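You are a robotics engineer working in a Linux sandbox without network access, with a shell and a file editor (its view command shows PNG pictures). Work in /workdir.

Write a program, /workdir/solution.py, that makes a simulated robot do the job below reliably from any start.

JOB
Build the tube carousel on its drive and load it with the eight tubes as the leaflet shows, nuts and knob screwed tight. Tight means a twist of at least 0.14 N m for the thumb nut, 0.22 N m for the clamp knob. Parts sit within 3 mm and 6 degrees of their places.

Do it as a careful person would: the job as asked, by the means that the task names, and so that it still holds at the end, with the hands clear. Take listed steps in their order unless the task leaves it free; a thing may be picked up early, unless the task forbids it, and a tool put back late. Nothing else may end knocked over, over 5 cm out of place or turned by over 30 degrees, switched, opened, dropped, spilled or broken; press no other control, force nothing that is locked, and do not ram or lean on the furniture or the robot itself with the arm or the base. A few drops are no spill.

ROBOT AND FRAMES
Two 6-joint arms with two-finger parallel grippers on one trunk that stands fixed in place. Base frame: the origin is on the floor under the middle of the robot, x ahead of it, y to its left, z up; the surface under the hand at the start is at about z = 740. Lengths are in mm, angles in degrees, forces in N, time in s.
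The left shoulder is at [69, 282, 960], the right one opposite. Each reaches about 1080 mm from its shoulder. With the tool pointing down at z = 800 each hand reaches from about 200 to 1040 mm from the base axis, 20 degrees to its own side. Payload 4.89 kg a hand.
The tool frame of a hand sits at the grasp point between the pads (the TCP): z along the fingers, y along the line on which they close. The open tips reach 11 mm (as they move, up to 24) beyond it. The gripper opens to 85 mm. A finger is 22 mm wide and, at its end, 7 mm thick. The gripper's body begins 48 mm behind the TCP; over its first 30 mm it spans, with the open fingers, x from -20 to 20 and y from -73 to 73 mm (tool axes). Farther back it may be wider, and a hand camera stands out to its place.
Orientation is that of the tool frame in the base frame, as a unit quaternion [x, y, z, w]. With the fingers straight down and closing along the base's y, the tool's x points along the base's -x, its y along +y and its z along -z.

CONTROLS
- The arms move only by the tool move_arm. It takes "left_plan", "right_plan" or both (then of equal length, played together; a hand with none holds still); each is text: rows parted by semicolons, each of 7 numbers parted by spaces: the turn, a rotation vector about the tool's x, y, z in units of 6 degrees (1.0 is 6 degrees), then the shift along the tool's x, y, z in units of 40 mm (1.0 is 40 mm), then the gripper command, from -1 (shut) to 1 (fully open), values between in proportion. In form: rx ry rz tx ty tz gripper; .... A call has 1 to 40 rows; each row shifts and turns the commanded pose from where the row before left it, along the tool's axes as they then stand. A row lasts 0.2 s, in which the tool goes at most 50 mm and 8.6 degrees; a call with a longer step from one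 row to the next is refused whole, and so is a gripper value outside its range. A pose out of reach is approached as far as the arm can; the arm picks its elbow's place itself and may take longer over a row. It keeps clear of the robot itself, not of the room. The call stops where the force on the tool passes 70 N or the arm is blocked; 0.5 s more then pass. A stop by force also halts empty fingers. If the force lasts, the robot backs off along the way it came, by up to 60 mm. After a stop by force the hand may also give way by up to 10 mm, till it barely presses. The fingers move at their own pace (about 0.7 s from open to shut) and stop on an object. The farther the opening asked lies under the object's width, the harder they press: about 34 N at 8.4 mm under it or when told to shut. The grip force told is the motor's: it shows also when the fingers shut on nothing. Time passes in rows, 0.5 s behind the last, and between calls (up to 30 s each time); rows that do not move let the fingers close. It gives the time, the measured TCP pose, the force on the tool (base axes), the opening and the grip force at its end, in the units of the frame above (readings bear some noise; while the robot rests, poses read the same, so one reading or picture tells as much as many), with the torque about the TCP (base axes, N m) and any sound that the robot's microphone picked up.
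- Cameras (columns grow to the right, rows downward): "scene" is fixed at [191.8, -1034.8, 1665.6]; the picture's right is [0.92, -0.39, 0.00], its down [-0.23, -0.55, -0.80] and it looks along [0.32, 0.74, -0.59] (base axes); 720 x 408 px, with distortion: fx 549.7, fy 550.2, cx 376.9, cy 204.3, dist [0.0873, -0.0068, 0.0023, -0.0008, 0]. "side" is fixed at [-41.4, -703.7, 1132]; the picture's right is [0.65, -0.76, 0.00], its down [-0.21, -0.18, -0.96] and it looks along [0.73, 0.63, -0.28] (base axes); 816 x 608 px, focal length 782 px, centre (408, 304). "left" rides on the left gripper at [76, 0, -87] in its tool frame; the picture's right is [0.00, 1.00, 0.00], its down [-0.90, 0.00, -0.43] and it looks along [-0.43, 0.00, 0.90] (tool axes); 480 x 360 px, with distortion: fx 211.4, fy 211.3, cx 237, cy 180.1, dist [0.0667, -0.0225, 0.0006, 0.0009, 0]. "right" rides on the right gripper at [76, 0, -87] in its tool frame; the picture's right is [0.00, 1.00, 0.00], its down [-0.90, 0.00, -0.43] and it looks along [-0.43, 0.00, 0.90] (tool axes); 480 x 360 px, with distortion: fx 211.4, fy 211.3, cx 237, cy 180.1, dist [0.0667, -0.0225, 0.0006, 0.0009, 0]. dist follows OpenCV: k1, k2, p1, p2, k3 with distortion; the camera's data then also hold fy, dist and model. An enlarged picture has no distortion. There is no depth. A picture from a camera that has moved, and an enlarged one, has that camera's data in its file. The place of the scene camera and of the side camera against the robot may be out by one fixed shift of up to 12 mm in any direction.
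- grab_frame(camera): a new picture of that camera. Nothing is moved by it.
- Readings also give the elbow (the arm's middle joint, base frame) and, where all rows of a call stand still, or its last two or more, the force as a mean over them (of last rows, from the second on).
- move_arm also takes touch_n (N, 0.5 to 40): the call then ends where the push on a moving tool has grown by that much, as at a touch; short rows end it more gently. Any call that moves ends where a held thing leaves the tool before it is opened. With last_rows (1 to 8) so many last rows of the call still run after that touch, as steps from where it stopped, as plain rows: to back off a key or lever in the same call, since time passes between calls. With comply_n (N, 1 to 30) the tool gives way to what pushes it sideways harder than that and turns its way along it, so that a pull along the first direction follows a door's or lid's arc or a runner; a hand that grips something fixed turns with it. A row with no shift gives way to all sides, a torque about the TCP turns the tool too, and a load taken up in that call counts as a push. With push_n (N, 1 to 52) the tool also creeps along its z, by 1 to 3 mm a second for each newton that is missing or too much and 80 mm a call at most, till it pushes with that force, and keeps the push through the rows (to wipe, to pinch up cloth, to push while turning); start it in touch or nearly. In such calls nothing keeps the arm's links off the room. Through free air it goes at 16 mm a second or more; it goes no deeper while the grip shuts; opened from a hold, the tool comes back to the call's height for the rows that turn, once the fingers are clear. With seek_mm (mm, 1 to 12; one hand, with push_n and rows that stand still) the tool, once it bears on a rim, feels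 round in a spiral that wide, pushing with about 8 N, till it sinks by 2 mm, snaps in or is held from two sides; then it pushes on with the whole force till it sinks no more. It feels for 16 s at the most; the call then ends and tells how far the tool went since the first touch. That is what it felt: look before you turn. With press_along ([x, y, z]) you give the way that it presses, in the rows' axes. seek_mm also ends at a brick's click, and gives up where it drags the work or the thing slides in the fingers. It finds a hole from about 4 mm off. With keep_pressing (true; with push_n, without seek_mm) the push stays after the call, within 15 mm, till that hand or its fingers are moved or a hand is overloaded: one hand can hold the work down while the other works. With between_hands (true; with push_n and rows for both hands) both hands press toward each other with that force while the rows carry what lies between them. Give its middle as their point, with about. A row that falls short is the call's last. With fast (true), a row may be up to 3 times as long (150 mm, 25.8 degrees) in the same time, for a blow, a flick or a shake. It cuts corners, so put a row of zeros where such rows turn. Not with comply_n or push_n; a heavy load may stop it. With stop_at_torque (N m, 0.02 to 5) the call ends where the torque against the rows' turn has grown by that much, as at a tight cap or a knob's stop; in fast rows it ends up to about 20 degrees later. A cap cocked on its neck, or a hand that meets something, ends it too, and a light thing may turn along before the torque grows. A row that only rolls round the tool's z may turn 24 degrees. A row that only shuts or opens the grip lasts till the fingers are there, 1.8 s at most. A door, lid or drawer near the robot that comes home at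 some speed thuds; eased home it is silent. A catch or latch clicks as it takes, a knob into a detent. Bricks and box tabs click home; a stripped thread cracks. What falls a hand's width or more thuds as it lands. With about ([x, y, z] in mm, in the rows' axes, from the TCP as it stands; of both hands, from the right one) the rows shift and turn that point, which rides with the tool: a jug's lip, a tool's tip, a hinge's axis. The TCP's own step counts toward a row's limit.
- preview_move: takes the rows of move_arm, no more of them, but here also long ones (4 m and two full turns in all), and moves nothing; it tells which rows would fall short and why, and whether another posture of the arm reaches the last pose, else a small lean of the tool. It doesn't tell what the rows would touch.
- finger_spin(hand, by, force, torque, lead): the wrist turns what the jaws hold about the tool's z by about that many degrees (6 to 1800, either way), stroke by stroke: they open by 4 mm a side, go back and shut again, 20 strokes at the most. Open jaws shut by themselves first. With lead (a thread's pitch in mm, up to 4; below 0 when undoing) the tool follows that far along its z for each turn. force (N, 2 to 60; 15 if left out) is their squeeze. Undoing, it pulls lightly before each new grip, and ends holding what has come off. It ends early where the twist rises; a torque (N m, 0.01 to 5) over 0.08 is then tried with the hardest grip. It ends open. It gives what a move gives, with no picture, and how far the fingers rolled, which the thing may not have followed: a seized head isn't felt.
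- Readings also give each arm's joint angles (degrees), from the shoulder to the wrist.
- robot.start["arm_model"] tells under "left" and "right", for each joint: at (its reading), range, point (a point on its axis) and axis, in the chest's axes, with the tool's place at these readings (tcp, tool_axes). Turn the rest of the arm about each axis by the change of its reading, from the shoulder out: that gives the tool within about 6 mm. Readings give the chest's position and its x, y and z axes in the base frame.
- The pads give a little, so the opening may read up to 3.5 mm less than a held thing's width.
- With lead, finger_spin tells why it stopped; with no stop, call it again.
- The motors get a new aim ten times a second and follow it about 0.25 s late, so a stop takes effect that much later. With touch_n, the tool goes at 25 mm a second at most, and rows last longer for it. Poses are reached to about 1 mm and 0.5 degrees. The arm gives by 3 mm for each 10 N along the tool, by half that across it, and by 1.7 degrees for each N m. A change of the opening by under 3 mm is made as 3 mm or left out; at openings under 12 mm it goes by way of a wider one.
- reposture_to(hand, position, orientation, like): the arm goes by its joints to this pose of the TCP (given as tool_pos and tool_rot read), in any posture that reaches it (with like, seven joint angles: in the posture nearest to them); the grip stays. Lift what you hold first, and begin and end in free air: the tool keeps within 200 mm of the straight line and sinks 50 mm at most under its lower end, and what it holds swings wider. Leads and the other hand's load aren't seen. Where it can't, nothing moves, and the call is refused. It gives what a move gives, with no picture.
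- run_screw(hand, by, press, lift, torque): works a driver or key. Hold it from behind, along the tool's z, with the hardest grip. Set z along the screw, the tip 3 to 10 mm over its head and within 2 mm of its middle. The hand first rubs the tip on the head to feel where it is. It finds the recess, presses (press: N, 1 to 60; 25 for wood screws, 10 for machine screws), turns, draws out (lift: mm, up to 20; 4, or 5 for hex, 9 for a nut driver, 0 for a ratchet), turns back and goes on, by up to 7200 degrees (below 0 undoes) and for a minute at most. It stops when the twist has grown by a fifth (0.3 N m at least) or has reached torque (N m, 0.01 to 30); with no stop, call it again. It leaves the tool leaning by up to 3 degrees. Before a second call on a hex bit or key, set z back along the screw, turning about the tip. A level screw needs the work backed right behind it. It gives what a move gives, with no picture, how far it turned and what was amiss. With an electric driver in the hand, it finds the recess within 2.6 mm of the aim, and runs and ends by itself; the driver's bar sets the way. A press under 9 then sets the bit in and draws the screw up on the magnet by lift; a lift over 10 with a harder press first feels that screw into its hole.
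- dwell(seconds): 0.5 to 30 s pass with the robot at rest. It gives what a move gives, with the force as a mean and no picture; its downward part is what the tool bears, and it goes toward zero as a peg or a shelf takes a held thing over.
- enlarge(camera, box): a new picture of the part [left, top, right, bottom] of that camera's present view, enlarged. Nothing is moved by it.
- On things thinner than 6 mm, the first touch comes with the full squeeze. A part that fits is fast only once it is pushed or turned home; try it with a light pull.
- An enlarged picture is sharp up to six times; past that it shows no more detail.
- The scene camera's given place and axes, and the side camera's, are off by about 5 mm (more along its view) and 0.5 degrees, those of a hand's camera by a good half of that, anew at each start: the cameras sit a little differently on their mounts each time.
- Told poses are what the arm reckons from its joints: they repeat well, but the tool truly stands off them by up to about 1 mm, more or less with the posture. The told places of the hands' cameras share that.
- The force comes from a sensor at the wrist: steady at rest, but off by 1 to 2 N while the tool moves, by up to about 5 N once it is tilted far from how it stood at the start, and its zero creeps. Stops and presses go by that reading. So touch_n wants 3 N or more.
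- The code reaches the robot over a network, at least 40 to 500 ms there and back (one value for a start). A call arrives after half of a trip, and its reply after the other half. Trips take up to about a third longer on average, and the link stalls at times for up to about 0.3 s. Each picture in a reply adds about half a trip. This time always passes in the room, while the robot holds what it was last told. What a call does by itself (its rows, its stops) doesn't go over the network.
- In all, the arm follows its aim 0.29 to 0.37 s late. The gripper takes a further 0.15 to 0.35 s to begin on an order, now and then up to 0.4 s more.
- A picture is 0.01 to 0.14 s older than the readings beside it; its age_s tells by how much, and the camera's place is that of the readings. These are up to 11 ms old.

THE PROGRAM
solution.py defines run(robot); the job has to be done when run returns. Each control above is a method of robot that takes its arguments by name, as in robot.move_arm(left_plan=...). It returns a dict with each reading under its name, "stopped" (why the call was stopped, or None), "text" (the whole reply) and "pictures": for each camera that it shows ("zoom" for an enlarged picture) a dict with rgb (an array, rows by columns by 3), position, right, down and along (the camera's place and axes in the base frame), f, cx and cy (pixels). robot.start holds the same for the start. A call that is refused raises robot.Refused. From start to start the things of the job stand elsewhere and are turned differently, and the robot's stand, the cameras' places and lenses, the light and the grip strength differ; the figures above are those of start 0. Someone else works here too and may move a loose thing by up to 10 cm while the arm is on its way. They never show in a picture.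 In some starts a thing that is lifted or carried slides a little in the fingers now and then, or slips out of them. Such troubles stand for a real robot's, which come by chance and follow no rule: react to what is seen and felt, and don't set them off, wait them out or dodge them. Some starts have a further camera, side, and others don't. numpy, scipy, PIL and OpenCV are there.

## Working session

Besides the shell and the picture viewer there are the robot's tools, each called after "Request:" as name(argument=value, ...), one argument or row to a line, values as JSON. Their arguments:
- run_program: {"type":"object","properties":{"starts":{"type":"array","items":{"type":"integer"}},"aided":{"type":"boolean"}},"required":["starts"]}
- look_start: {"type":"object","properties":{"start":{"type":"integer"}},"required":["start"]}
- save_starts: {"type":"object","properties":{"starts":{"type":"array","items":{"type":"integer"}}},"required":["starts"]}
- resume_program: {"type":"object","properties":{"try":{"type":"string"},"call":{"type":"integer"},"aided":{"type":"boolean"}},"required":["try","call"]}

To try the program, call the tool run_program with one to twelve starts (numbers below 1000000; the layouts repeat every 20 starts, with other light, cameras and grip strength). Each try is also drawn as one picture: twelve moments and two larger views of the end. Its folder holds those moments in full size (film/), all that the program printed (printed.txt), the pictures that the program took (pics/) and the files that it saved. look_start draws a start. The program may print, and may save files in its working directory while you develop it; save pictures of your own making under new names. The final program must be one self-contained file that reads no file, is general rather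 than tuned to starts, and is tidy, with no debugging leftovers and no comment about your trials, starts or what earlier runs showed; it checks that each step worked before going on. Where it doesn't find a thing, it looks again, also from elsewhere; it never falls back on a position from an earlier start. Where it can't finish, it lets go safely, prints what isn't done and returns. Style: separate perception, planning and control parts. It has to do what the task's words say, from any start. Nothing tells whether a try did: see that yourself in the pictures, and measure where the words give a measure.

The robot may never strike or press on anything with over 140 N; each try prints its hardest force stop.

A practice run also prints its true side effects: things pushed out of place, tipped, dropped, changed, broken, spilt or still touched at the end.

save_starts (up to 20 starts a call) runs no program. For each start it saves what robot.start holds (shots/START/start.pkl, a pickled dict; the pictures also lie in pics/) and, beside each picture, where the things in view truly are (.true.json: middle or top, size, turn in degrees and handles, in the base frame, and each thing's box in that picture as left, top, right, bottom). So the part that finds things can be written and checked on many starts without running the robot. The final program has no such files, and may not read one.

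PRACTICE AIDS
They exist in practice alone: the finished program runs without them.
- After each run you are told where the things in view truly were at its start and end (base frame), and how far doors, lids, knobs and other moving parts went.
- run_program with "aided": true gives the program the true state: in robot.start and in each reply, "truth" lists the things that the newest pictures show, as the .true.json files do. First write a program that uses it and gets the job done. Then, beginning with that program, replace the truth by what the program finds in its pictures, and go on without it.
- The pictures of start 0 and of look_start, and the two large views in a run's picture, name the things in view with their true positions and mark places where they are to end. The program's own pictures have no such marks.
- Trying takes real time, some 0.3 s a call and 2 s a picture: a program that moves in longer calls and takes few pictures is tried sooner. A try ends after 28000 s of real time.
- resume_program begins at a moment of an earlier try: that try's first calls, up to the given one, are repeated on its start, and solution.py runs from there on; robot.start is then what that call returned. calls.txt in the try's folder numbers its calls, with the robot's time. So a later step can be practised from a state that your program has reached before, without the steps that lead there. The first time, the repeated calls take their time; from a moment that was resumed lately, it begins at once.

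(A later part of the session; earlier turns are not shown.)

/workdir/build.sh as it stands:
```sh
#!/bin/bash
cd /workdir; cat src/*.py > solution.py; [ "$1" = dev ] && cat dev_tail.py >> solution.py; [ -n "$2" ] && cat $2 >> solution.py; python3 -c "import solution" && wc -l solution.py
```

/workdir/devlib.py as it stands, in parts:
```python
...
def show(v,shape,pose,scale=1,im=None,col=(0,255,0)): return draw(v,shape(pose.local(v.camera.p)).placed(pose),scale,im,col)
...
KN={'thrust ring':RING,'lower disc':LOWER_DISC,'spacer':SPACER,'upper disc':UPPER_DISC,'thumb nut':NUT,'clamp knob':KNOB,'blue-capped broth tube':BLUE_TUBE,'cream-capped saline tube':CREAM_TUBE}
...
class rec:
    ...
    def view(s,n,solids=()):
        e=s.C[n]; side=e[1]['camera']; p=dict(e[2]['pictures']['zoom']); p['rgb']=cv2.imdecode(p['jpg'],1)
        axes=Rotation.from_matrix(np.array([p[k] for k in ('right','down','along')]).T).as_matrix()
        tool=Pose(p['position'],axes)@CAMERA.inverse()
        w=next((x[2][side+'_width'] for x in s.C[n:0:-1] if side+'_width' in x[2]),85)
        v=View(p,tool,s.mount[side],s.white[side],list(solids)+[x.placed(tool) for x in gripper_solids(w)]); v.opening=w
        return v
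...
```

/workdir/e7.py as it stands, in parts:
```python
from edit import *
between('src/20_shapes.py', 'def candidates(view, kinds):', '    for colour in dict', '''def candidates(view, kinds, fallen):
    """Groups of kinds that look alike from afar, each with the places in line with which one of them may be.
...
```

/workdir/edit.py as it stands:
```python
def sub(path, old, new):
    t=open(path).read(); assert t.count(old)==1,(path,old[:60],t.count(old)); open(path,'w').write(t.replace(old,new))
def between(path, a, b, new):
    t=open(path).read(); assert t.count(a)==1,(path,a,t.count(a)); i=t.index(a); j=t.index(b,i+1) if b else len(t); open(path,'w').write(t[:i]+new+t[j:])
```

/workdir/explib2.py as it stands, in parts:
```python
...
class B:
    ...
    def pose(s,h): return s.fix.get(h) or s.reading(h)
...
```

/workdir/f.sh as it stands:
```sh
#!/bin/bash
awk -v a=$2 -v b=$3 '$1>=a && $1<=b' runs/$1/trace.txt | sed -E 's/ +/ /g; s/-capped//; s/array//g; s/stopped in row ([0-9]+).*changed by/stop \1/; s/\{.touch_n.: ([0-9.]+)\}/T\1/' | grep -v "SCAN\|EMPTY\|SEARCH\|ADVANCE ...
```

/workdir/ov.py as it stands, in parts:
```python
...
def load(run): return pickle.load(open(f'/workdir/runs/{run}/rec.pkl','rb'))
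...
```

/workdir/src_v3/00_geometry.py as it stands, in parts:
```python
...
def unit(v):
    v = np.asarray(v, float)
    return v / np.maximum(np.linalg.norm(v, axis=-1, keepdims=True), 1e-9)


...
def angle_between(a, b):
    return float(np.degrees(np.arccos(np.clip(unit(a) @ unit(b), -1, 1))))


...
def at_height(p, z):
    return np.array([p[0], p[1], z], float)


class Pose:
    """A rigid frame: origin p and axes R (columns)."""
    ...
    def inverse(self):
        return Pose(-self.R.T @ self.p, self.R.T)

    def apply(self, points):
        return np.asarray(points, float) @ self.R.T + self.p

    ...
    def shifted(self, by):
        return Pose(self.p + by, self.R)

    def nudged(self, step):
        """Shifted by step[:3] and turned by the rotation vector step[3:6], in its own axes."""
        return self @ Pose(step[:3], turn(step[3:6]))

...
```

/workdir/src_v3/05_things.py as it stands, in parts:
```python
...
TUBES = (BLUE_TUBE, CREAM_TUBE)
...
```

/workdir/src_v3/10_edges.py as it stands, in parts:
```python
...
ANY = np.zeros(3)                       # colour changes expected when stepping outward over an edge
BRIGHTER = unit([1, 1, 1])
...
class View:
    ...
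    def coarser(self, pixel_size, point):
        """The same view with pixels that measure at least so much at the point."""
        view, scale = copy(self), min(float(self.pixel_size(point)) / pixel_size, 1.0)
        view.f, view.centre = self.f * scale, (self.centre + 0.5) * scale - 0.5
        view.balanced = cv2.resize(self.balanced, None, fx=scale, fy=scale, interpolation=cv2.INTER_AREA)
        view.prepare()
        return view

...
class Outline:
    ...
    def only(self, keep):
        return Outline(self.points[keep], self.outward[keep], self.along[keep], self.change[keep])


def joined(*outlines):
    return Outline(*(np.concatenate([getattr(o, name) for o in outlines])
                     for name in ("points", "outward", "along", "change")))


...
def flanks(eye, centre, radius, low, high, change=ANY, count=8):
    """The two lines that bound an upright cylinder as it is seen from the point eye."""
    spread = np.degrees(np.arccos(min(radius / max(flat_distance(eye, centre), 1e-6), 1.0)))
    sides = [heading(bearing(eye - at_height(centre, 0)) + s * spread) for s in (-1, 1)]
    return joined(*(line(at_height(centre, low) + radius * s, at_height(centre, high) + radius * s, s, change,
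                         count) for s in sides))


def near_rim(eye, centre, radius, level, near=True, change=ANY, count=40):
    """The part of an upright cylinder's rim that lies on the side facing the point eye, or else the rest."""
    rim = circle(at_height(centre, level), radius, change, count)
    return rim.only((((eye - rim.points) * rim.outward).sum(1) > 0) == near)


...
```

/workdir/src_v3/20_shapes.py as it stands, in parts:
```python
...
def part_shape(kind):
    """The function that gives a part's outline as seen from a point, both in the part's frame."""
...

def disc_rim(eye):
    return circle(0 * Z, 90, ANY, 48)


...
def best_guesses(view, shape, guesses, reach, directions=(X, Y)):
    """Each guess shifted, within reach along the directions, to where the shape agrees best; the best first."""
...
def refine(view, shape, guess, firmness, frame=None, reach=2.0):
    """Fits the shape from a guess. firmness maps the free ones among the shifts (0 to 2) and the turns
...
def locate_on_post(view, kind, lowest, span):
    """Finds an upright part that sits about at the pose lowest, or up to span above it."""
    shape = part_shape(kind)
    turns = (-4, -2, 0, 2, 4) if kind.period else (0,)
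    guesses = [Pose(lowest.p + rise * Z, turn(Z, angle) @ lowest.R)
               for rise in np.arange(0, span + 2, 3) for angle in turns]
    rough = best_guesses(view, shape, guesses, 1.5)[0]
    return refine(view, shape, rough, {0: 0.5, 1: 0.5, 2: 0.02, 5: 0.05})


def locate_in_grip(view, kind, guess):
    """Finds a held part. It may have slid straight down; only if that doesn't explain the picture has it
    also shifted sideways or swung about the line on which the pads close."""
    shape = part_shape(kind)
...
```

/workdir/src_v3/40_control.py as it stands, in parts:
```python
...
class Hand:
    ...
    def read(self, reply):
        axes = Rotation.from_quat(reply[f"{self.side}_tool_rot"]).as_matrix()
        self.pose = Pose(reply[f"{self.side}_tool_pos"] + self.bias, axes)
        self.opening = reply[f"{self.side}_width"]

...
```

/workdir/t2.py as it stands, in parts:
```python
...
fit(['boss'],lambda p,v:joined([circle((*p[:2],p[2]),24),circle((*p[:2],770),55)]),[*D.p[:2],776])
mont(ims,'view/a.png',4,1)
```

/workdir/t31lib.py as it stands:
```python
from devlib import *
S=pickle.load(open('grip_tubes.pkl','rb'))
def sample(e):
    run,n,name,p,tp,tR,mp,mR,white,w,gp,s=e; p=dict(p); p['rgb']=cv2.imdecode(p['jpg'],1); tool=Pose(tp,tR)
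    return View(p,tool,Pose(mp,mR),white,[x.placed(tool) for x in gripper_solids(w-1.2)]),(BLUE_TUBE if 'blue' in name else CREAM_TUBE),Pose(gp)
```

```bash
cd /workdir && cp src/20_shapes.py /tmp/old_shapes.py && PYTHONPATH=. python3 - <<'E'
from edit import sub
sub('src/20_shapes.py','''def disc_rim(eye):''','''def held_tube_shape(eye):
    """The arcs across a held tube, whose cap is in the fingers' shade. Its clear glass hardly shows, and counts for
    little: a hole behind it looks much like its bottom."""
    arcs = joined(near_rim(eye, (0, 0), 9.15, 99.6, eye[2] <= 99.6, BRIGHTER, 30),
                  near_rim(eye, (0, 0), 8.2, 78.2, True, BRIGHTER, 24), near_rim(eye, (0, 0), 8.1, 49.8),
                  near_rim(eye, (0, 0), 7.4, 0, count=24))
    return joined(arcs.only(np.abs(arcs.outward @ unit(at_height(eye, 0))) > 0.45),
                  flanks(eye, (0, 0), 8.1, 50, 74, ANY, 4))


def disc_rim(eye):''')
sub('src/20_shapes.py','''    shape = part_shape(kind)
    rough = best_guesses(view, shape, [guess.shifted(-7 * Z)], 13, [Z])[0]
    slid = refine(view, shape, rough, {0: 2, 1: 2, 2: 0.02, 5: 0.05}, reach=3)
    if slid.quality > 0.45:
        return slid
    grip = Pose(guess.apply(kind.grip_level * Z), view.tool.R)
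    swings = [grip.nudged([0, 0, 0, 0, angle, 0]) @ grip.inverse() @ guess for angle in range(-18, 19, 3)]
    rough = best_guesses(view.coarser(0.6, grip.p), shape, swings, 7, view.tool.R.T[::2])[0]
    swung = refine(view, shape, rough, {0: 0.25, 1: 1, 2: 0.15, 3: 0.5, 4: 0.1, 5: 0.15}, grip, reach=3)
    return swung if swung.quality > slid.quality + 0.2 else slid
''','''    shape = held_tube_shape if kind in TUBES else part_shape(kind)
    rough = best_guesses(view, shape, [guess.shifted(-5 * Z)], 10, [Z])[0]
    slid = refine(view, shape, rough, {0: 2, 1: 2, 2: 0.02, 5: 0.05})
    if slid.quality > 0.56:
        return slid
    grip = Pose(guess.apply(kind.grip_level * Z), view.tool.R)
    swings = [grip.nudged([0, 0, 0, 0, angle, 0]) @ grip.inverse() @ guess for angle in np.arange(-18, 19, 1.5)]
    swung = max((refine(view, shape, rough, {0: 0.25, 1: 1, 2: 0.15, 3: 0.5, 4: 0.1, 5: 0.15}, grip)
                 for rough in best_guesses(view.coarser(0.4, grip.p), shape, swings, 7, view.tool.R.T[::2])[:6]),
                key=lambda sighting: sighting.quality)
    return swung if swung.quality > slid.quality + 0.2 else slid
''')
E
cat > t35.py <<'E'
# collect first in-grip pictures of all non-tube parts
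from devlib import *
import re
S=[]
for f in sorted(glob.glob('runs/024_*/trace.txt')+glob.glob('runs/01[7-9]_*/trace.txt')):
    run=f[5:-10]; L=open(f).read().split('\n'); R=None; first=False; yaw=0
    for l in L:
        if ' PUT ' in l: first=True
        m=re.match(r'(\d+) \d+\s+in grip (.*) shift \[(.*?)\] turn \[(.*?)\] in tool \[(.*?)\] q([\d.]+)',l)
        if m and first and 'tube' not in l:
            first=False; R=R or rec(run)
            n=int(m[1]); v=R.view(n); s=np.array(m[3].split(),float); it=np.array(m[5].split(),float)
            if np.linalg.norm(np.array(m[4].split(),float)[:2])>1: continue
            e=R.C[n]; S.append((run,n,m[2],e[2]['pictures']['zoom'],v.tool.p,v.tool.R,R.mount[e[1]['camera']].p,R.mount[e[1]['camera']].R,R.white[e[1]['camera']],v.opening,v.tool.apply(it),s))
pickle.dump(S,open('grip_others.pkl','wb')); print(len(S))
E
python3 t35.py
cat > t36.py <<'E'
exec(open('/workdir/t31lib.py').read())
import devlib,sys
S=pickle.load(open('grip_others.pkl','rb'))
if sys.argv[1]=='old': exec('def locate_in_grip'+open('/tmp/old_shapes.py').read().split('def locate_in_grip')[1].split('\ndef ')[0])
res={}
for i,e in enumerate(S):
    if i%2: continue
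    v,_,g=sample(e); k=KN[e[2]]; piv=Pose(g.apply(k.grip_level*Z),v.tool.R)
    for name,gg in (('0',g),('z7',g.shifted(7*Z)),('z13',g.shifted(13*Z)),('s+8',piv.nudged([0,0,0,0,8,0])@piv.inverse()@g),('s-3z4',(piv.nudged([0,0,0,0,-3,0])@piv.inverse()@g).shifted(4*Z))):
        t=time.process_time(); c=locate_in_grip(v,k,gg); d=c.pose.p-g.p
        res.setdefault((k.name,name),[]).append((np.hypot(*d[:2]),abs(d[2]),angle_between(c.pose.axis,Z),c.quality,time.process_time()-t))
for k in dict.fromkeys(k for k,_ in res):
    print(sys.argv[1],k,' | '.join('%s %d/%d/%d of %d'%(n,(r[:,0]>1.2).sum(),(r[:,1]>2).sum(),(r[:,2]>2).sum(),len(r)) for (kk,n),r in ((a,np.array(b)) for a,b in res.items()) if kk==k),'t %.1f'%max(x[4] for (kk,n),r in res.items() if kk==k for x in r))
E
(python3 t36.py old > o1.txt & python3 t36.py new > o2.txt; wait); cat o1.txt o2.txt
```

```text
261
old thrust ring 0 0/0/0 of 9 | z7 0/0/0 of 9 | z13 0/0/0 of 9 | s+8 3/1/4 of 9 | s-3z4 0/0/9 of 9 t 0.1
old spacer 0 0/0/0 of 48 | z7 0/0/0 of 48 | z13 0/0/0 of 48 | s+8 16/18/16 of 48 | s-3z4 36/4/37 of 48 t 0.1
old upper disc 0 0/0/0 of 6 | z7 0/0/0 of 6 | z13 0/0/0 of 6 | s+8 0/0/0 of 6 | s-3z4 0/0/6 of 6 t 0.5
old thumb nut 0 0/0/0 of 40 | z7 0/0/0 of 40 | z13 0/0/0 of 40 | s+8 3/1/39 of 40 | s-3z4 0/0/40 of 40 t 0.1
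old clamp knob 0 0/0/0 of 14 | z7 0/0/0 of 14 | z13 0/0/0 of 14 | s+8 2/0/2 of 14 | s-3z4 0/0/14 of 14 t 0.1
old lower disc 0 0/0/0 of 14 | z7 0/0/0 of 14 | z13 0/0/0 of 14 | s+8 0/0/0 of 14 | s-3z4 6/0/7 of 14 t 0.3
new thrust ring 0 0/0/0 of 9 | z7 0/0/0 of 9 | z13 0/0/0 of 9 | s+8 4/0/5 of 9 | s-3z4 0/0/9 of 9 t 0.4
new spacer 0 0/0/0 of 48 | z7 0/0/0 of 48 | z13 0/0/0 of 48 | s+8 5/7/7 of 48 | s-3z4 12/7/10 of 48 t 0.5
new upper disc 0 0/0/0 of 6 | z7 0/0/0 of 6 | z13 0/0/0 of 6 | s+8 0/0/0 of 6 | s-3z4 0/0/4 of 6 t 1.6
new thumb nut 0 0/0/0 of 40 | z7 0/0/0 of 40 | z13 0/0/0 of 40 | s+8 1/0/9 of 40 | s-3z4 0/0/40 of 40 t 0.5
new clamp knob 0 0/0/0 of 14 | z7 0/0/0 of 14 | z13 0/0/0 of 14 | s+8 1/0/1 of 14 | s-3z4 0/0/14 of 14 t 0.4
new lower disc 0 0/0/0 of 14 | z7 0/0/0 of 14 | z13 0/0/0 of 14 | s+8 0/0/0 of 14 | s-3z4 0/0/0 of 14 t 1.1
```

```bash
cd /workdir && cat > t37.py <<'E'
exec(open('/workdir/t31lib.py').read())
ims=[]
out=[]
for e in S:
    v,k,g=sample(e); s=locate_in_grip(v,k,g); d=s.pose.p-g.p; out.append((*d,s.quality,s.visible))
    if np.linalg.norm(d)>1.5 or s.quality<.5:
        print(e[0],e[1],k.name,d,'lean %.1f q%.2f v%.2f'%(angle_between(s.pose.axis,Z),s.quality,s.visible)); im=show(v,held_tube_shape,s.pose); cv2.putText(im,'%s %d'%e[:2],(4,14),0,.5,(0,255,255)); ims.append(im[:,120:360])
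out=np.array(out); print(np.percentile(out,[0,5,50,95,100],axis=0))
while len(ims)%6: ims.append(ims[0]*0)
cv2.imwrite('view/a.png',np.vstack([np.hstack(ims[i:i+6]) for i in range(0,len(ims),6)]))
E
python3 t37.py
```

```text
018_start5 336 blue-capped tube [-14.5    6.39  -2.05] lean 12.1 q0.83 v0.84
018_start5 450 blue-capped tube [ 0.01  0.   -1.84] lean 0.0 q0.56 v1.00
024_start20 522 cream-capped tube [-0.65  0.49  6.25] lean 2.8 q0.80 v1.00
024_start28 540 cream-capped tube [27.3   8.01 -3.76] lean 13.5 q0.63 v1.00
024_start28 678 cream-capped tube [ 3.88  4.19 -7.28] lean 1.1 q0.60 v0.98
024_start31 591 cream-capped tube [ 9.19 -5.47  9.12] lean 11.2 q0.72 v0.96
[[-14.5   -5.47  -7.28   0.56   0.84]
 [ -0.06  -0.12  -0.68   0.64   0.98]
 [ -0.    -0.    -0.03   0.84   1.  ]
 [  0.07   0.12   0.59   0.96   1.  ]
 [ 27.3    8.01   9.12   1.     1.  ]]
```

View /workdir/view/a.png

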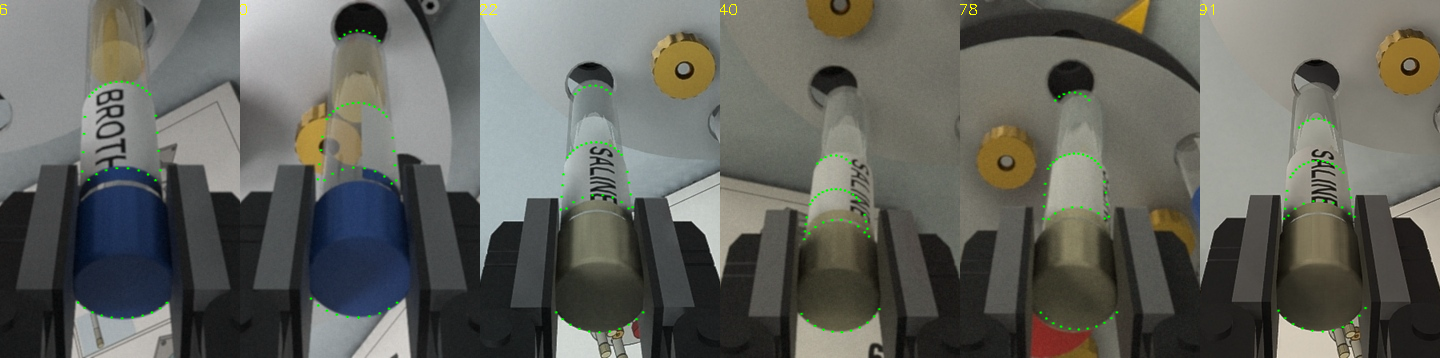

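```bash
cd /workdir && cat > t38.py <<'E'
exec(open('/workdir/t31lib.py').read())
import sys
def fit(view,kind,guess,down,reach,zf):
    shape = held_tube_shape
    rough = best_guesses(view, shape, [guess.shifted(-5 * Z)], 10, [Z])[0]
    slid = refine(view, shape, rough, {0: 2, 1: 2, 2: 0.02, 5: 0.05})
    grip = Pose(guess.apply(kind.grip_level * Z), view.tool.R)
    swings = [(grip.nudged([0, 0, 0, 0, angle, 0]) @ grip.inverse() @ guess).shifted(-down*Z) for angle in np.arange(-18, 19, 1.5)]
    if slid.quality>.7: return slid,slid
    return slid,max((refine(view, shape, rough, {0: 0.25, 1: 1, 2: zf, 3: 0.5, 4: 0.1, 5: 0.15}, grip)
                 for rough in best_guesses(view.coarser(0.4, grip.p), shape, swings, reach, view.tool.R.T[::2])[:6]),key=lambda s:s.quality)
for var in sys.argv[1:]:
    res={}; par=eval(var)
    for i,e in enumerate(S):
        if e[0]=='018_start5' or (e[0]=='024_start28' and e[1] in (540,678)): continue
        v,k,g=sample(e); piv=Pose(g.apply(88*Z),v.tool.R)
        for name,gg in (('0',g),('s+8',piv.nudged([0,0,0,0,8,0])@piv.inverse()@g),('s-3z4',(piv.nudged([0,0,0,0,-3,0])@piv.inverse()@g).shifted(4*Z)))[:3 if i%3==0 else 1]:
            a,b=fit(v,k,gg,*par); res.setdefault(name,[]).append((*(a.pose.p-g.p),*(b.pose.p-g.p),a.quality,b.quality))
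    for name,r in res.items():
        r=np.array(r); txt=''
        for mg in (.2,.3):
            ch=(r[:,6]<=.56)&(r[:,7]>r[:,6]+mg); d=np.where(ch[:,None],r[:,3:6],r[:,:3]); txt+=' | mg %.1f chosen %d dxy>1.5 %d dz>2 %d'%(mg,ch.sum(),(np.hypot(d[:,0],d[:,1])>1.5).sum(),(abs(d[:,2])>2).sum())
        print(var,name,len(r),txt, r[r[:,6]<=.58][:,6:].round(2).tolist() if name=='0' else '')
E
(python3 t38.py 0,7,.15 2,4,.15 > o1.txt & python3 t38.py 2,5,.15 2,4,.5 > o2.txt; wait); cat o1.txt o2.txt
```

```text
0,7,.15 0 150  | mg 0.2 chosen 2 dxy>1.5 1 dz>2 2 | mg 0.3 chosen 1 dxy>1.5 0 dz>2 1 [[0.47, 0.8], [0.57, 0.74], [0.52, 0.72]]
0,7,.15 s+8 50  | mg 0.2 chosen 48 dxy>1.5 4 dz>2 10 | mg 0.3 chosen 44 dxy>1.5 6 dz>2 7 
0,7,.15 s-3z4 50  | mg 0.2 chosen 47 dxy>1.5 5 dz>2 10 | mg 0.3 chosen 42 dxy>1.5 9 dz>2 8 
2,4,.15 0 150  | mg 0.2 chosen 1 dxy>1.5 0 dz>2 0 | mg 0.3 chosen 0 dxy>1.5 0 dz>2 0 [[0.47, 0.73], [0.57, 0.72], [0.52, 0.65]]
2,4,.15 s+8 50  | mg 0.2 chosen 48 dxy>1.5 6 dz>2 7 | mg 0.3 chosen 42 dxy>1.5 9 dz>2 4 
2,4,.15 s-3z4 50  | mg 0.2 chosen 47 dxy>1.5 4 dz>2 10 | mg 0.3 chosen 43 dxy>1.5 7 dz>2 8 
2,5,.15 0 150  | mg 0.2 chosen 1 dxy>1.5 1 dz>2 1 | mg 0.3 chosen 0 dxy>1.5 0 dz>2 0 [[0.47, 0.76], [0.57, 0.72], [0.52, 0.65]]
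2,5,.15 s+8 50  | mg 0.2 chosen 48 dxy>1.5 5 dz>2 8 | mg 0.3 chosen 43 dxy>1.5 7 dz>2 6 
2,5,.15 s-3z4 50  | mg 0.2 chosen 47 dxy>1.5 4 dz>2 9 | mg 0.3 chosen 43 dxy>1.5 7 dz>2 8 
2,4,.5 0 150  | mg 0.2 chosen 1 dxy>1.5 0 dz>2 0 | mg 0.3 chosen 0 dxy>1.5 0 dz>2 0 [[0.47, 0.73], [0.57, 0.7], [0.52, 0.65]]
2,4,.5 s+8 50  | mg 0.2 chosen 47 dxy>1.5 8 dz>2 7 | mg 0.3 chosen 40 dxy>1.5 12 dz>2 5 
2,4,.5 s-3z4 50  | mg 0.2 chosen 47 dxy>1.5 6 dz>2 11 | mg 0.3 chosen 41 dxy>1.5 10 dz>2 9 
```

```bash
cd /workdir && PYTHONPATH=. python3 - <<'E'
from edit import sub
sub('src/20_shapes.py','''    swings = [grip.nudged([0, 0, 0, 0, angle, 0]) @ grip.inverse() @ guess for angle in np.arange(-18, 19, 1.5)]
''','''    swings = [(grip.nudged([0, 0, 0, 0, angle, 0]) @ grip.inverse() @ guess).shifted(-2 * Z)
              for angle in np.arange(-18, 19, 1.5)]
''')
sub('src/20_shapes.py','shape, swings, 7, view','shape, swings, 4, view')
E
(python3 t36.py new > o1.txt & python3 t37.py > o2.txt; wait); cat o1.txt o2.txt; ./f.sh 024_start31 192 215 130 | grep -v "upper disc\|lower disc\|leaning"; ./f.sh 024_start31 511 530 130 | grep -v "upper disc\|lower disc\|leaning"
```

```text
new thrust ring 0 0/0/0 of 9 | z7 0/0/0 of 9 | z13 0/0/0 of 9 | s+8 4/0/4 of 9 | s-3z4 0/0/9 of 9 t 0.2
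new spacer 0 0/0/0 of 48 | z7 0/0/0 of 48 | z13 0/0/0 of 48 | s+8 3/3/8 of 48 | s-3z4 6/5/8 of 48 t 0.2
new upper disc 0 0/0/0 of 6 | z7 0/0/0 of 6 | z13 0/0/0 of 6 | s+8 0/0/0 of 6 | s-3z4 0/0/4 of 6 t 0.5
new thumb nut 0 0/0/0 of 40 | z7 0/0/0 of 40 | z13 0/0/0 of 40 | s+8 1/0/9 of 40 | s-3z4 0/0/40 of 40 t 0.3
new clamp knob 0 0/0/0 of 14 | z7 0/0/0 of 14 | z13 0/0/0 of 14 | s+8 1/0/1 of 14 | s-3z4 0/0/14 of 14 t 0.2
new lower disc 0 0/0/0 of 14 | z7 0/0/0 of 14 | z13 0/0/0 of 14 | s+8 0/0/0 of 14 | s-3z4 0/0/0 of 14 t 0.5
018_start5 336 blue-capped tube [-13.56   5.65  -0.34] lean 10.0 q0.86 v0.88
018_start5 450 blue-capped tube [ 0.01  0.   -1.84] lean 0.0 q0.56 v1.00
024_start20 522 cream-capped tube [-1.04  0.85  1.08] lean 0.5 q0.73 v1.00
024_start28 540 cream-capped tube [22.52  8.29  3.57] lean 14.6 q0.59 v1.00
024_start28 678 cream-capped tube [ 0.02 -0.03  4.7 ] lean 0.0 q0.36 v0.98
[[-13.56  -0.16  -1.84   0.36   0.88]
 [ -0.06  -0.12  -0.61   0.61   0.98]
 [ -0.01  -0.    -0.03   0.84   1.  ]
 [  0.06   0.12   0.61   0.96   1.  ]
 [ 22.52   8.29   4.7    1.     1.  ]]
192 390 move r 12 T8.0 [781.1, -109.0, 767.0] q6 -121.5 tilt 0 F [0.1, 1.2, 0.6] w 33.6 0.0 
193 391 move r 1 [781.2, -109.1, 766.9] q6 -121.6 tilt 0 F [-0.2, 1.1, 0.6] w 20.4 23.6 
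194 391 locate thumb nut [ 779.99 -109.38 740. ] moved [-0.15 0.55] yaw 135.00 q0.96 v0.72 col 1.00
195 394 move r 11 T25 [780.7, -109.2, 812.1] q6 -121.6 tilt 0 F [-0.2, 0.5, -1.1] w 20.4 23.0 
195 394 PUT [698.59 -47.02 846. ]
196 398 move r 33 [693.0, -190.5, 902.0] q6 -120.4 tilt 0 F [0.3, 0.1, 0.5] w 11.6 0.1 ['heard: thud', 'stopped in row 12 (right h
196 398 SETBACK the thumb nut slipped out of the fingers
196 398 REGROUP
197 399 move r 1 [693.0, -190.2, 902.0] q6 -120.4 tilt 0 F [0.1, 0.4, 0.5] w 17.6 0.1 
198 403 move r 15 T20 [692.8, -190.4, 972.8] q6 -120.4 tilt 0 F [-0.1, 0.4, 0.3] w 17.6 0.1 
199 405 move r 3 [692.9, -190.4, 972.7] q6 -120.4 tilt 0 F [-0.1, 0.5, 0.4] w 84.8 0.0 
202 405 on post thumb nut [ 0.8 -0.4 0. ] yaw -0.13 q0.00 v0.00 col 0.00
203 405 on post thumb nut [ 0.8 -1.6 3. ] yaw -0.13 q0.00 v0.00 col 0.00
204 405 on post thumb nut [-0.3 1.67 0.94] yaw -0.13 q0.00 v0.93 col 0.00
205 405 on post thumb nut [0.4 0. 3. ] yaw -0.13 q0.00 v0.16 col 0.00
206 405 locate thrust ring [ 598.71 -108.04 740. ] moved [ 1.81 -4.78] yaw 0.00 q0.18 v1.00 col 0.12
206 405 locate thumb nut [ 595.85 -102.56 740. ] moved [-2.42 2.09] yaw 0.00 q0.30 v1.00 col 0.79
206 405 locate thumb nut [ 595.89 -107.75 754. ] moved [-0.56 -4.96] yaw 180.00 q0.41 v1.00 col 0.67
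206 405 RECOGNISED brass [ 599. -106. 750.] ('thumb nut', ([ 598.01, -104.46, 751.46]), 'lean 48')
206 405 plan thumb nut [ 602.74 -109.14 745.41] lean 48 None 0.3s
206 405 plan thumb nut [ 602.74 -109.14 745.41] lean 48 None 0.5s
206 405 plan thumb nut [ 602.74 -109.14 745.41] lean 48 ('right', 'tilt 15>15', ([ 0., 0., 45.]), 'cost 134', (True,), ([14. , 22.
206 405 PICK 
207 416 move r 12 [597.4, -108.8, 813.6] q6 -56.9 tilt 15 F [0.1, -0.4, 1.4] w 28.0 0.0 
208 416 locate thumb nut [ 595.64 -108.13 740. ] moved [-2.98 -5.53] yaw 0.00 q0.29 v1.00 col 0.83
208 416 locate thumb nut [598.38 -99.78 754. ] moved [-1.25 -0.19] yaw 180.00 q0.30 v1.00 col 0.92
209 420 move r 12 T8.0 [596.5, -108.0, 768.7] q6 -56.3 tilt 15 F [-0.4, 0.2, 1.2] w 28.0 0.1 
210 422 move r 1 [596.3, -107.8, 769.2] q6 -55.8 tilt 15 F [-0.5, -0.3, 3.0] w 22.0 28.5 
211 425 move r 11 T25 [596.5, -107.7, 813.4] q6 -55.7 tilt 15 F [-0.3, 0.5, -0.7] w 21.6 28.4 
211 425 SET_DOWN [ 563.01 -194.58 745.5 ]
212 428 move r 10 [561.1, -188.3, 789.5] q6 -14.9 tilt 15 F [-0.7, 1.1, -0.5] w 21.6 28.7 
213 431 move r 12 T5 [560.1, -188.7, 769.6] q6 -15.1 tilt 15 F [1.2, 0.2, 1.0] w 21.6 28.9 ["stop 12 as much as was asked; the com
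214 432 move r 1 [560.1, -188.7, 769.5] q6 -15.1 tilt 15 F [1.3, 0.0, 0.2] w 34.4 0.0 
215 434 move r 4 [560.2, -188.6, 814.9] q6 -15.1 tilt 15 F [0.0, 0.6, -1.5] w 34.4 0.1 
511 1217 move l 1 [804.7, 250.5, 845.1] q6 -42.4 tilt 0 F [0.5, -0.2, 1.1] w 18.3 17.0 
512 1217 locate blue tube [804.22 250.36 744. ] moved [ 0.24 -0.28] yaw -45.00 q0.81 v0.56 col 1.00
513 1220 move l 11 T25 [804.5, 250.5, 890.3] q6 -42.4 tilt 0 F [0.6, -0.9, 0.9] w 18.3 16.7 
513 1220 PUT [731.73 17.79 792. ]
514 1224 move l 28 [700.1, 157.3, 1009.5] q6 -22.3 tilt 0 F [0.4, -0.6, 0.8] w 10.8 0.0 ['heard: thud', 'stopped in row 17 (left h
514 1224 SETBACK the blue tube slipped out of the fingers
514 1224 REGROUP
515 1226 move l 1 [699.9, 157.3, 1009.7] q6 -22.3 tilt 0 F [0.3, -0.9, 1.0] w 16.8 0.2 
516 1227 move l 1 T20 [699.9, 157.3, 1009.7] q6 -22.3 tilt 0 F [0.4, -0.7, 0.9] w 16.8 0.0 
517 1229 move l 3 [699.9, 157.3, 1009.7] q6 -22.3 tilt 0 F [0.6, -0.8, 0.9] w 85.3 0.0 
520 1229 on post blue tube [ 0.54 0.54 45. ] yaw -0.28 q0.00 v0.00 col 0.00
521 1229 on post blue tube [-0.12 0.45 45.1 ] yaw -0.28 q0.11 v0.86 col 0.00
522 1229 on post blue tube [-0.47 0.47 45. ] yaw -0.28 q0.00 v0.86 col 0.00
523 1229 locate blue tube [698.81 158.34 740. ] moved [-0.65 0.27] yaw 0.00 q0.79 v1.00 col 1.00
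523 1229 RECOGNISED blue [720. 145. 750.] ('blue tube', ([698.81, 158.34, 832. ]), 'lean 0')
523 1229 plan blue tube [698.81 158.34 740. ] lean 0 ('left', 'tilt 0>0', ([ 0., 0., 45.]), 'cost 7', (), ([18.3, 18.3]), ([635.16
523 1229 PICK 
524 1232 move l 5 [699.3, 158.4, 885.4] q6 -3.8 tilt 0 F [0.6, -0.9, 1.7] w 30.0 0.1 
525 1232 locate blue tube [698.8 158.44 740. ] moved [-0.01 0.1 ] yaw 0.00 q0.89 v1.00 col 1.00
526 1236 move l 12 T8.0 [699.2, 158.4, 840.5] q6 -3.8 tilt 0 F [1.0, -0.7, 1.7] w 30.0 0.1 
527 1238 move l 1 [699.2, 158.4, 840.6] q6 -3.8 tilt 0 F [0.9, -0.6, 1.5] w 18.1 16.7 
528 1238 locate blue tube [698.68 158.4 740. ] moved [-0.12 -0.04] yaw -15.00 q0.92 v0.77 col 1.00
529 1241 move l 11 T25 [699.6, 157.9, 886.0] q6 -3.8 tilt 0 F [0.1, -0.6, 0.9] w 18.1 16.8 
529 1241 PUT [635.16 57.81 792. ]
530 1246 move l 20 [635.9, 57.6, 961.2] q6 5.3 tilt 0 F [0.6, -0.7, 1.5] w 18.1 16.6 
```

```bash
cd /workdir && for f in runs/024_*/trace.txt; do r=${f:5:11}; grep -n "SEEK" $f | cut -d: -f2 | cut -d' ' -f1 | while read n; do k=$(awk -v n=$n '$1<=n && /in grip/' $f | tail -1 | sed -E 's/ +/ /g' | cut -c1-150); case "$k" in *tube*) ;; *) echo "$r $k"; ./f.sh $r $n $((n+2)) 230 | grep move;; esac; done; done; grep -h "fing " runs/024_*/trace.txt | sed -E 's/.*(\[.(the|stop|heard).*)/\1/' | sed -E 's/[0-9]+(\.[0-9]+)?/N/g' | sort | uniq -c
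```

```text
024_start20 173 332 in grip upper disc shift [0.01 0.07 0.39] turn [-0. -0. -0.15] in tool [ 0.06 -0.42 29.83] q0.76 v0.67
175 336 move r 16 T8.0 [664.9, -9.2, 886.8] q6 22.6 tilt 0 F [-0.2, 0.0, -1.7] w 32.0 32.0 ["stop 10 as much as was asked; the commanded pose now lies on the row's line, as far along as the tool got"]
176 341 move r 2 {'push_n': 10, 'seek_mm': 4} [664.3, -10.4, 867.5] q6 22.4 tilt 0 F [0.0, 0.1, -2.0] w 32.0 31.8 ['the right tool went since the first touch: [-0.8, -1.3, -19.3]', 'stopped in row 2 (right hand): it sank and bears
177 343 move r 3 T8.0 [664.3, -10.3, 867.4] q6 22.4 tilt 0 F [-0.1, -0.1, -1.8] w 32.0 31.7 ["stop 3 as much as was asked; the commanded pose now lies on the row's line, as far along as the tool got"]
024_start25 132 259 in grip spacer shift [ 0.02 -0.04 0.05] turn [-0. 0. 0.2] in tool [ 0. 0.69 39.89] q0.81 v0.60
135 264 move l 21 T8.0 [578.7, 24.5, 876.3] q6 -4.4 tilt 1 F [-0.1, 0.2, -0.3] w 16.9 21.7 ["stop 10 as much as was asked; the commanded pose now lies on the row's line, as far along as the tool got"]
136 275 move l 2 {'push_n': 10, 'seek_mm': 4} [575.6, 23.5, 835.4] q6 -4.1 tilt 1 F [1.2, 0.4, 0.4] w 16.9 21.9 ['the left tool went since the first touch: [-3.0, -1.0, 0.2]', 'stopped in row 2 (left hand): it sank and bears again
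137 276 move l 2 T8.0 [575.7, 23.5, 835.4] q6 -4.1 tilt 1 F [-1.1, 1.6, 6.7] w 16.9 21.7 
024_start25 209 432 in grip thumb nut shift [ 0.02 0.02 -0.07] turn [0. 0. 0.03] in tool [-0.17 0.15 26.45] q0.90 v0.90
212 436 move r 10 T8.0 [581.3, -46.1, 877.3] q6 5.8 tilt 0 F [0.3, -0.5, 0.7] w 22.1 23.4 ["stop 9 as much as was asked; the commanded pose now lies on the row's line, as far along as the tool got"]
213 447 move r 2 {'push_n': 10, 'seek_mm': 4} [580.9, -45.9, 870.6] q6 5.8 tilt 1 F [1.1, 0.8, 0.7] w 20.3 25.2 ['the right tool went since the first touch: [0.1, 0.6, -1.8]', 'stopped in row 2 (right hand): it sank and bears agai
214 448 move r 1 T8.0 [581.0, -45.9, 870.6] q6 5.8 tilt 1 F [0.7, 1.5, 0.4] w 20.3 24.6 
024_start26 178 370 in grip upper disc shift [0.01 0.02 0.28] turn [ 0. -0. -0.02] in tool [ 0.44 0.01 29.84] q0.76 v0.67
180 374 move r 15 T8.0 [615.1, -8.3, 886.8] q6 25.0 tilt 0 F [0.4, 0.5, -0.6] w 32.0 44.1 ["stop 9 as much as was asked; the commanded pose now lies on the row's line, as far along as the tool got"]
181 379 move r 2 {'push_n': 10, 'seek_mm': 4} [615.3, -8.6, 866.6] q6 25.0 tilt 0 F [-0.6, 0.1, -1.2] w 32.0 44.1 ['the right tool went since the first touch: [0.2, -0.4, -20.3]', 'stopped in row 2 (right hand): it sank and bears 
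182 381 move r 3 T8.0 [615.3, -8.6, 866.5] q6 24.9 tilt 0 F [-1.1, -0.5, 5.0] w 32.0 43.8 
024_start27 194 439 in grip upper disc shift [0.02 0.03 0.51] turn [ 0. -0. -0.27] in tool [ 0.39 0.57 29.89] q0.74 v0.67
196 444 move r 16 T8.0 [663.8, 39.7, 886.9] q6 27.9 tilt 0 F [0.3, -0.1, -1.6] w 32.1 33.2 ["stop 10 as much as was asked; the commanded pose now lies on the row's line, as far along as the tool got"]
197 448 move r 2 {'push_n': 10, 'seek_mm': 4} [663.6, 40.7, 867.4] q6 28.2 tilt 1 F [0.4, -0.2, -1.7] w 32.1 32.5 ['the right tool went since the first touch: [-0.1, 1.2, -19.6]', 'stopped in row 2 (right hand): it sank and bears 
198 450 move r 3 T8.0 [663.6, 40.7, 867.4] q6 28.2 tilt 1 F [0.3, -0.2, -1.9] w 32.1 32.8 ["stop 3 as much as was asked; the commanded pose now lies on the row's line, as far along as the tool got"]
024_start29 196 372 in grip upper disc shift [-0.15 0.13 0.71] turn [ 0. 0. -0.27] in tool [ 0.23 -0.07 29.41] q0.77 v0.70
198 377 move r 16 T8.0 [613.4, -9.6, 886.2] q6 25.4 tilt 0 F [0.1, -0.1, -2.9] w 31.8 23.8 ["stop 10 as much as was asked; the commanded pose now lies on the row's line, as far along as the tool got"]
199 381 move r 2 {'push_n': 10, 'seek_mm': 4} [614.1, -9.7, 865.3] q6 25.3 tilt 0 F [0.5, -0.1, -2.2] w 31.8 23.7 ['the right tool went since the first touch: [0.5, -0.4, -21.0]', 'stopped in row 2 (right hand): it sank and bears 
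200 383 move r 2 T8.0 [614.1, -9.6, 865.3] q6 25.3 tilt 0 F [-1.0, -0.8, 4.1] w 31.8 24.0 
      1 N N     fing l N {'by': N, 'lead': N, 'torque': N} [N, N, N] qN -N tilt N F [-N, -N, N] w N N ['fingers rolled: N', 'strokes: N', 'stopped: the twist at the wrist rose to the torque asked for']
      1 N N     fing l N {'by': N, 'lead': N, 'torque': N} [N, N, N] qN -N tilt N F [-N, N, N] w N N ['fingers rolled: N', 'strokes: N', 'stopped: the twist at the wrist rose to the torque asked for']
      1 N N     fing l N {'by': N, 'lead': N, 'torque': N} [N, N, N] qN -N tilt N F [N, -N, -N] w N N ['fingers rolled: N', 'strokes: N', 'stopped: the twist at the wrist rose to the torque asked for']
      3 N N     fing l N {'by': N, 'lead': N, 'torque': N} [N, N, N] qN -N tilt N F [N, -N, N] w N N ['fingers rolled: N', 'strokes: N', 'stopped: the twist at the wrist rose to the torque asked for']
      1 N N     fing l N {'by': N, 'lead': N, 'torque': N} [N, N, N] qN -N tilt N F [N, N, -N] w N N ['fingers rolled: N', 'strokes: N', 'stopped: the twist at the wrist rose to the torque asked for']
      2 N N     fing r N {'by': N, 'lead': N, 'torque': N} [N, -N, N] qN N tilt N F [-N, -N, -N] w N N ['fingers rolled: N', 'strokes: N', 'stopped: the twist at the wrist rose to the torque asked for']
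      5 N N     fing r N {'by': N, 'lead': N, 'torque': N} [N, -N, N] qN N tilt N F [-N, -N, N] w N N ['fingers rolled: N', 'strokes: N', 'stopped: the twist at the wrist rose to the torque asked for']
      2 N N     fing r N {'by': N, 'lead': N, 'torque': N} [N, -N, N] qN N tilt N F [-N, N, N] w N N ['fingers rolled: N', 'strokes: N', 'stopped: the twist at the wrist rose to the torque asked for']
      2 N N     fing r N {'by': N, 'lead': N, 'torque': N} [N, -N, N] qN N tilt N F [N, -N, -N] w N N ['fingers rolled: N', 'strokes: N', 'stopped: the twist at the wrist rose to the torque asked for']
      4 N N     fing r N {'by': N, 'lead': N, 'torque': N} [N, -N, N] qN N tilt N F [N, -N, N] w N N ['fingers rolled: N', 'strokes: N', 'stopped: the twist at the wrist rose to the torque asked for']
      4 N N     fing r N {'by': N, 'lead': N, 'torque': N} [N, -N, N] qN N tilt N F [N, N, -N] w N N ['fingers rolled: N', 'strokes: N', 'stopped: the twist at the wrist rose to the torque asked for']
      8 N N     fing r N {'by': N, 'lead': N, 'torque': N} [N, -N, N] qN N tilt N F [N, N, N] w N N ['fingers rolled: N', 'strokes: N', 'stopped: the twist at the wrist rose to the torque asked for']
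      2 N N     fing r N {'by': N, 'lead': N, 'torque': N} [N, N, N] qN N tilt N F [-N, -N, -N] w N N ['fingers rolled: N', 'strokes: N', 'stopped: the twist at the wrist rose to the torque asked for']
      5 N N     fing r N {'by': N, 'lead': N, 'torque': N} [N, N, N] qN N tilt N F [-N, -N, N] w N N ['fingers rolled: N', 'strokes: N', 'stopped: the twist at the wrist rose to the torque asked for']
      1 N N     fing r N {'by': N, 'lead': N, 'torque': N} [N, N, N] qN N tilt N F [-N, N, -N] w N N ['fingers rolled: N', 'strokes: N', 'stopped: the twist at the wrist rose to the torque asked for']
      5 N N     fing r N {'by': N, 'lead': N, 'torque': N} [N, N, N] qN N tilt N F [-N, N, N] w N N ['fingers rolled: N', 'strokes: N', 'stopped: the twist at the wrist rose to the torque asked for']
      4 N N     fing r N {'by': N, 'lead': N, 'torque': N} [N, N, N] qN N tilt N F [N, -N, -N] w N N ['fingers rolled: N', 'strokes: N', 'stopped: the twist at the wrist rose to the torque asked for']
      2 N N     fing r N {'by': N, 'lead': N, 'torque': N} [N, N, N] qN N tilt N F [N, -N, N] w N N ['fingers rolled: N', 'strokes: N', 'stopped: the twist at the wrist rose to the torque asked for']
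      3 N N     fing r N {'by': N, 'lead': N, 'torque': N} [N, N, N] qN N tilt N F [N, N, -N] w N N ['fingers rolled: N', 'strokes: N', 'stopped: the twist at the wrist rose to the torque asked for']
      4 N N     fing r N {'by': N, 'lead': N, 'torque': N} [N, N, N] qN N tilt N F [N, N, N] w N N ['fingers rolled: N', 'strokes: N', 'stopped: the twist at the wrist rose to the torque asked for']
```

```bash
cd /workdir && grep -h "on post clamp knob" runs/024_*/trace.txt | sed -E 's/ +/ /g' | cut -d' ' -f7- | tr '\n' ';'; echo; awk 'length>120{print FILENAME": "FNR}' src/*; ./build.sh dev
```

```text
[-0.44 0.27 0.11] yaw -0.12 q0.92 v1.00 col 1.00;[-0.46 0.36 0.16] yaw -1.06 q0.91 v1.00 col 1.00;[0.3 0.07 0.31] yaw 0.07 q0.89 v1.00 col 1.00;[-0.27 0.62 -0.05] yaw -0.13 q0.83 v1.00 col 1.00;[0.2 0.14 0.14] yaw -0.14 q0.92 v1.00 col 1.00;[ 0.02 -0.19 -0.27] yaw -0.35 q0.96 v1.00 col 1.00;[ 0.43 0.04 -0.16] yaw 0.13 q0.92 v1.00 col 1.00;[ 0.39 -0.16 -0.19] yaw 0.14 q0.83 v1.00 col 1.00;[ 0.14 -0.55 0.15] yaw -0.18 q0.94 v1.00 col 1.00;[-0.1 -0.23 0.37] yaw -0.09 q0.92 v1.00 col 1.00;[-0.64 -0.05 0.32] yaw -0.79 q0.96 v1.00 col 1.00;[-0.07 0.78 -0.06] yaw -0.51 q0.96 v1.00 col 1.00;
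2122 solution.py
```

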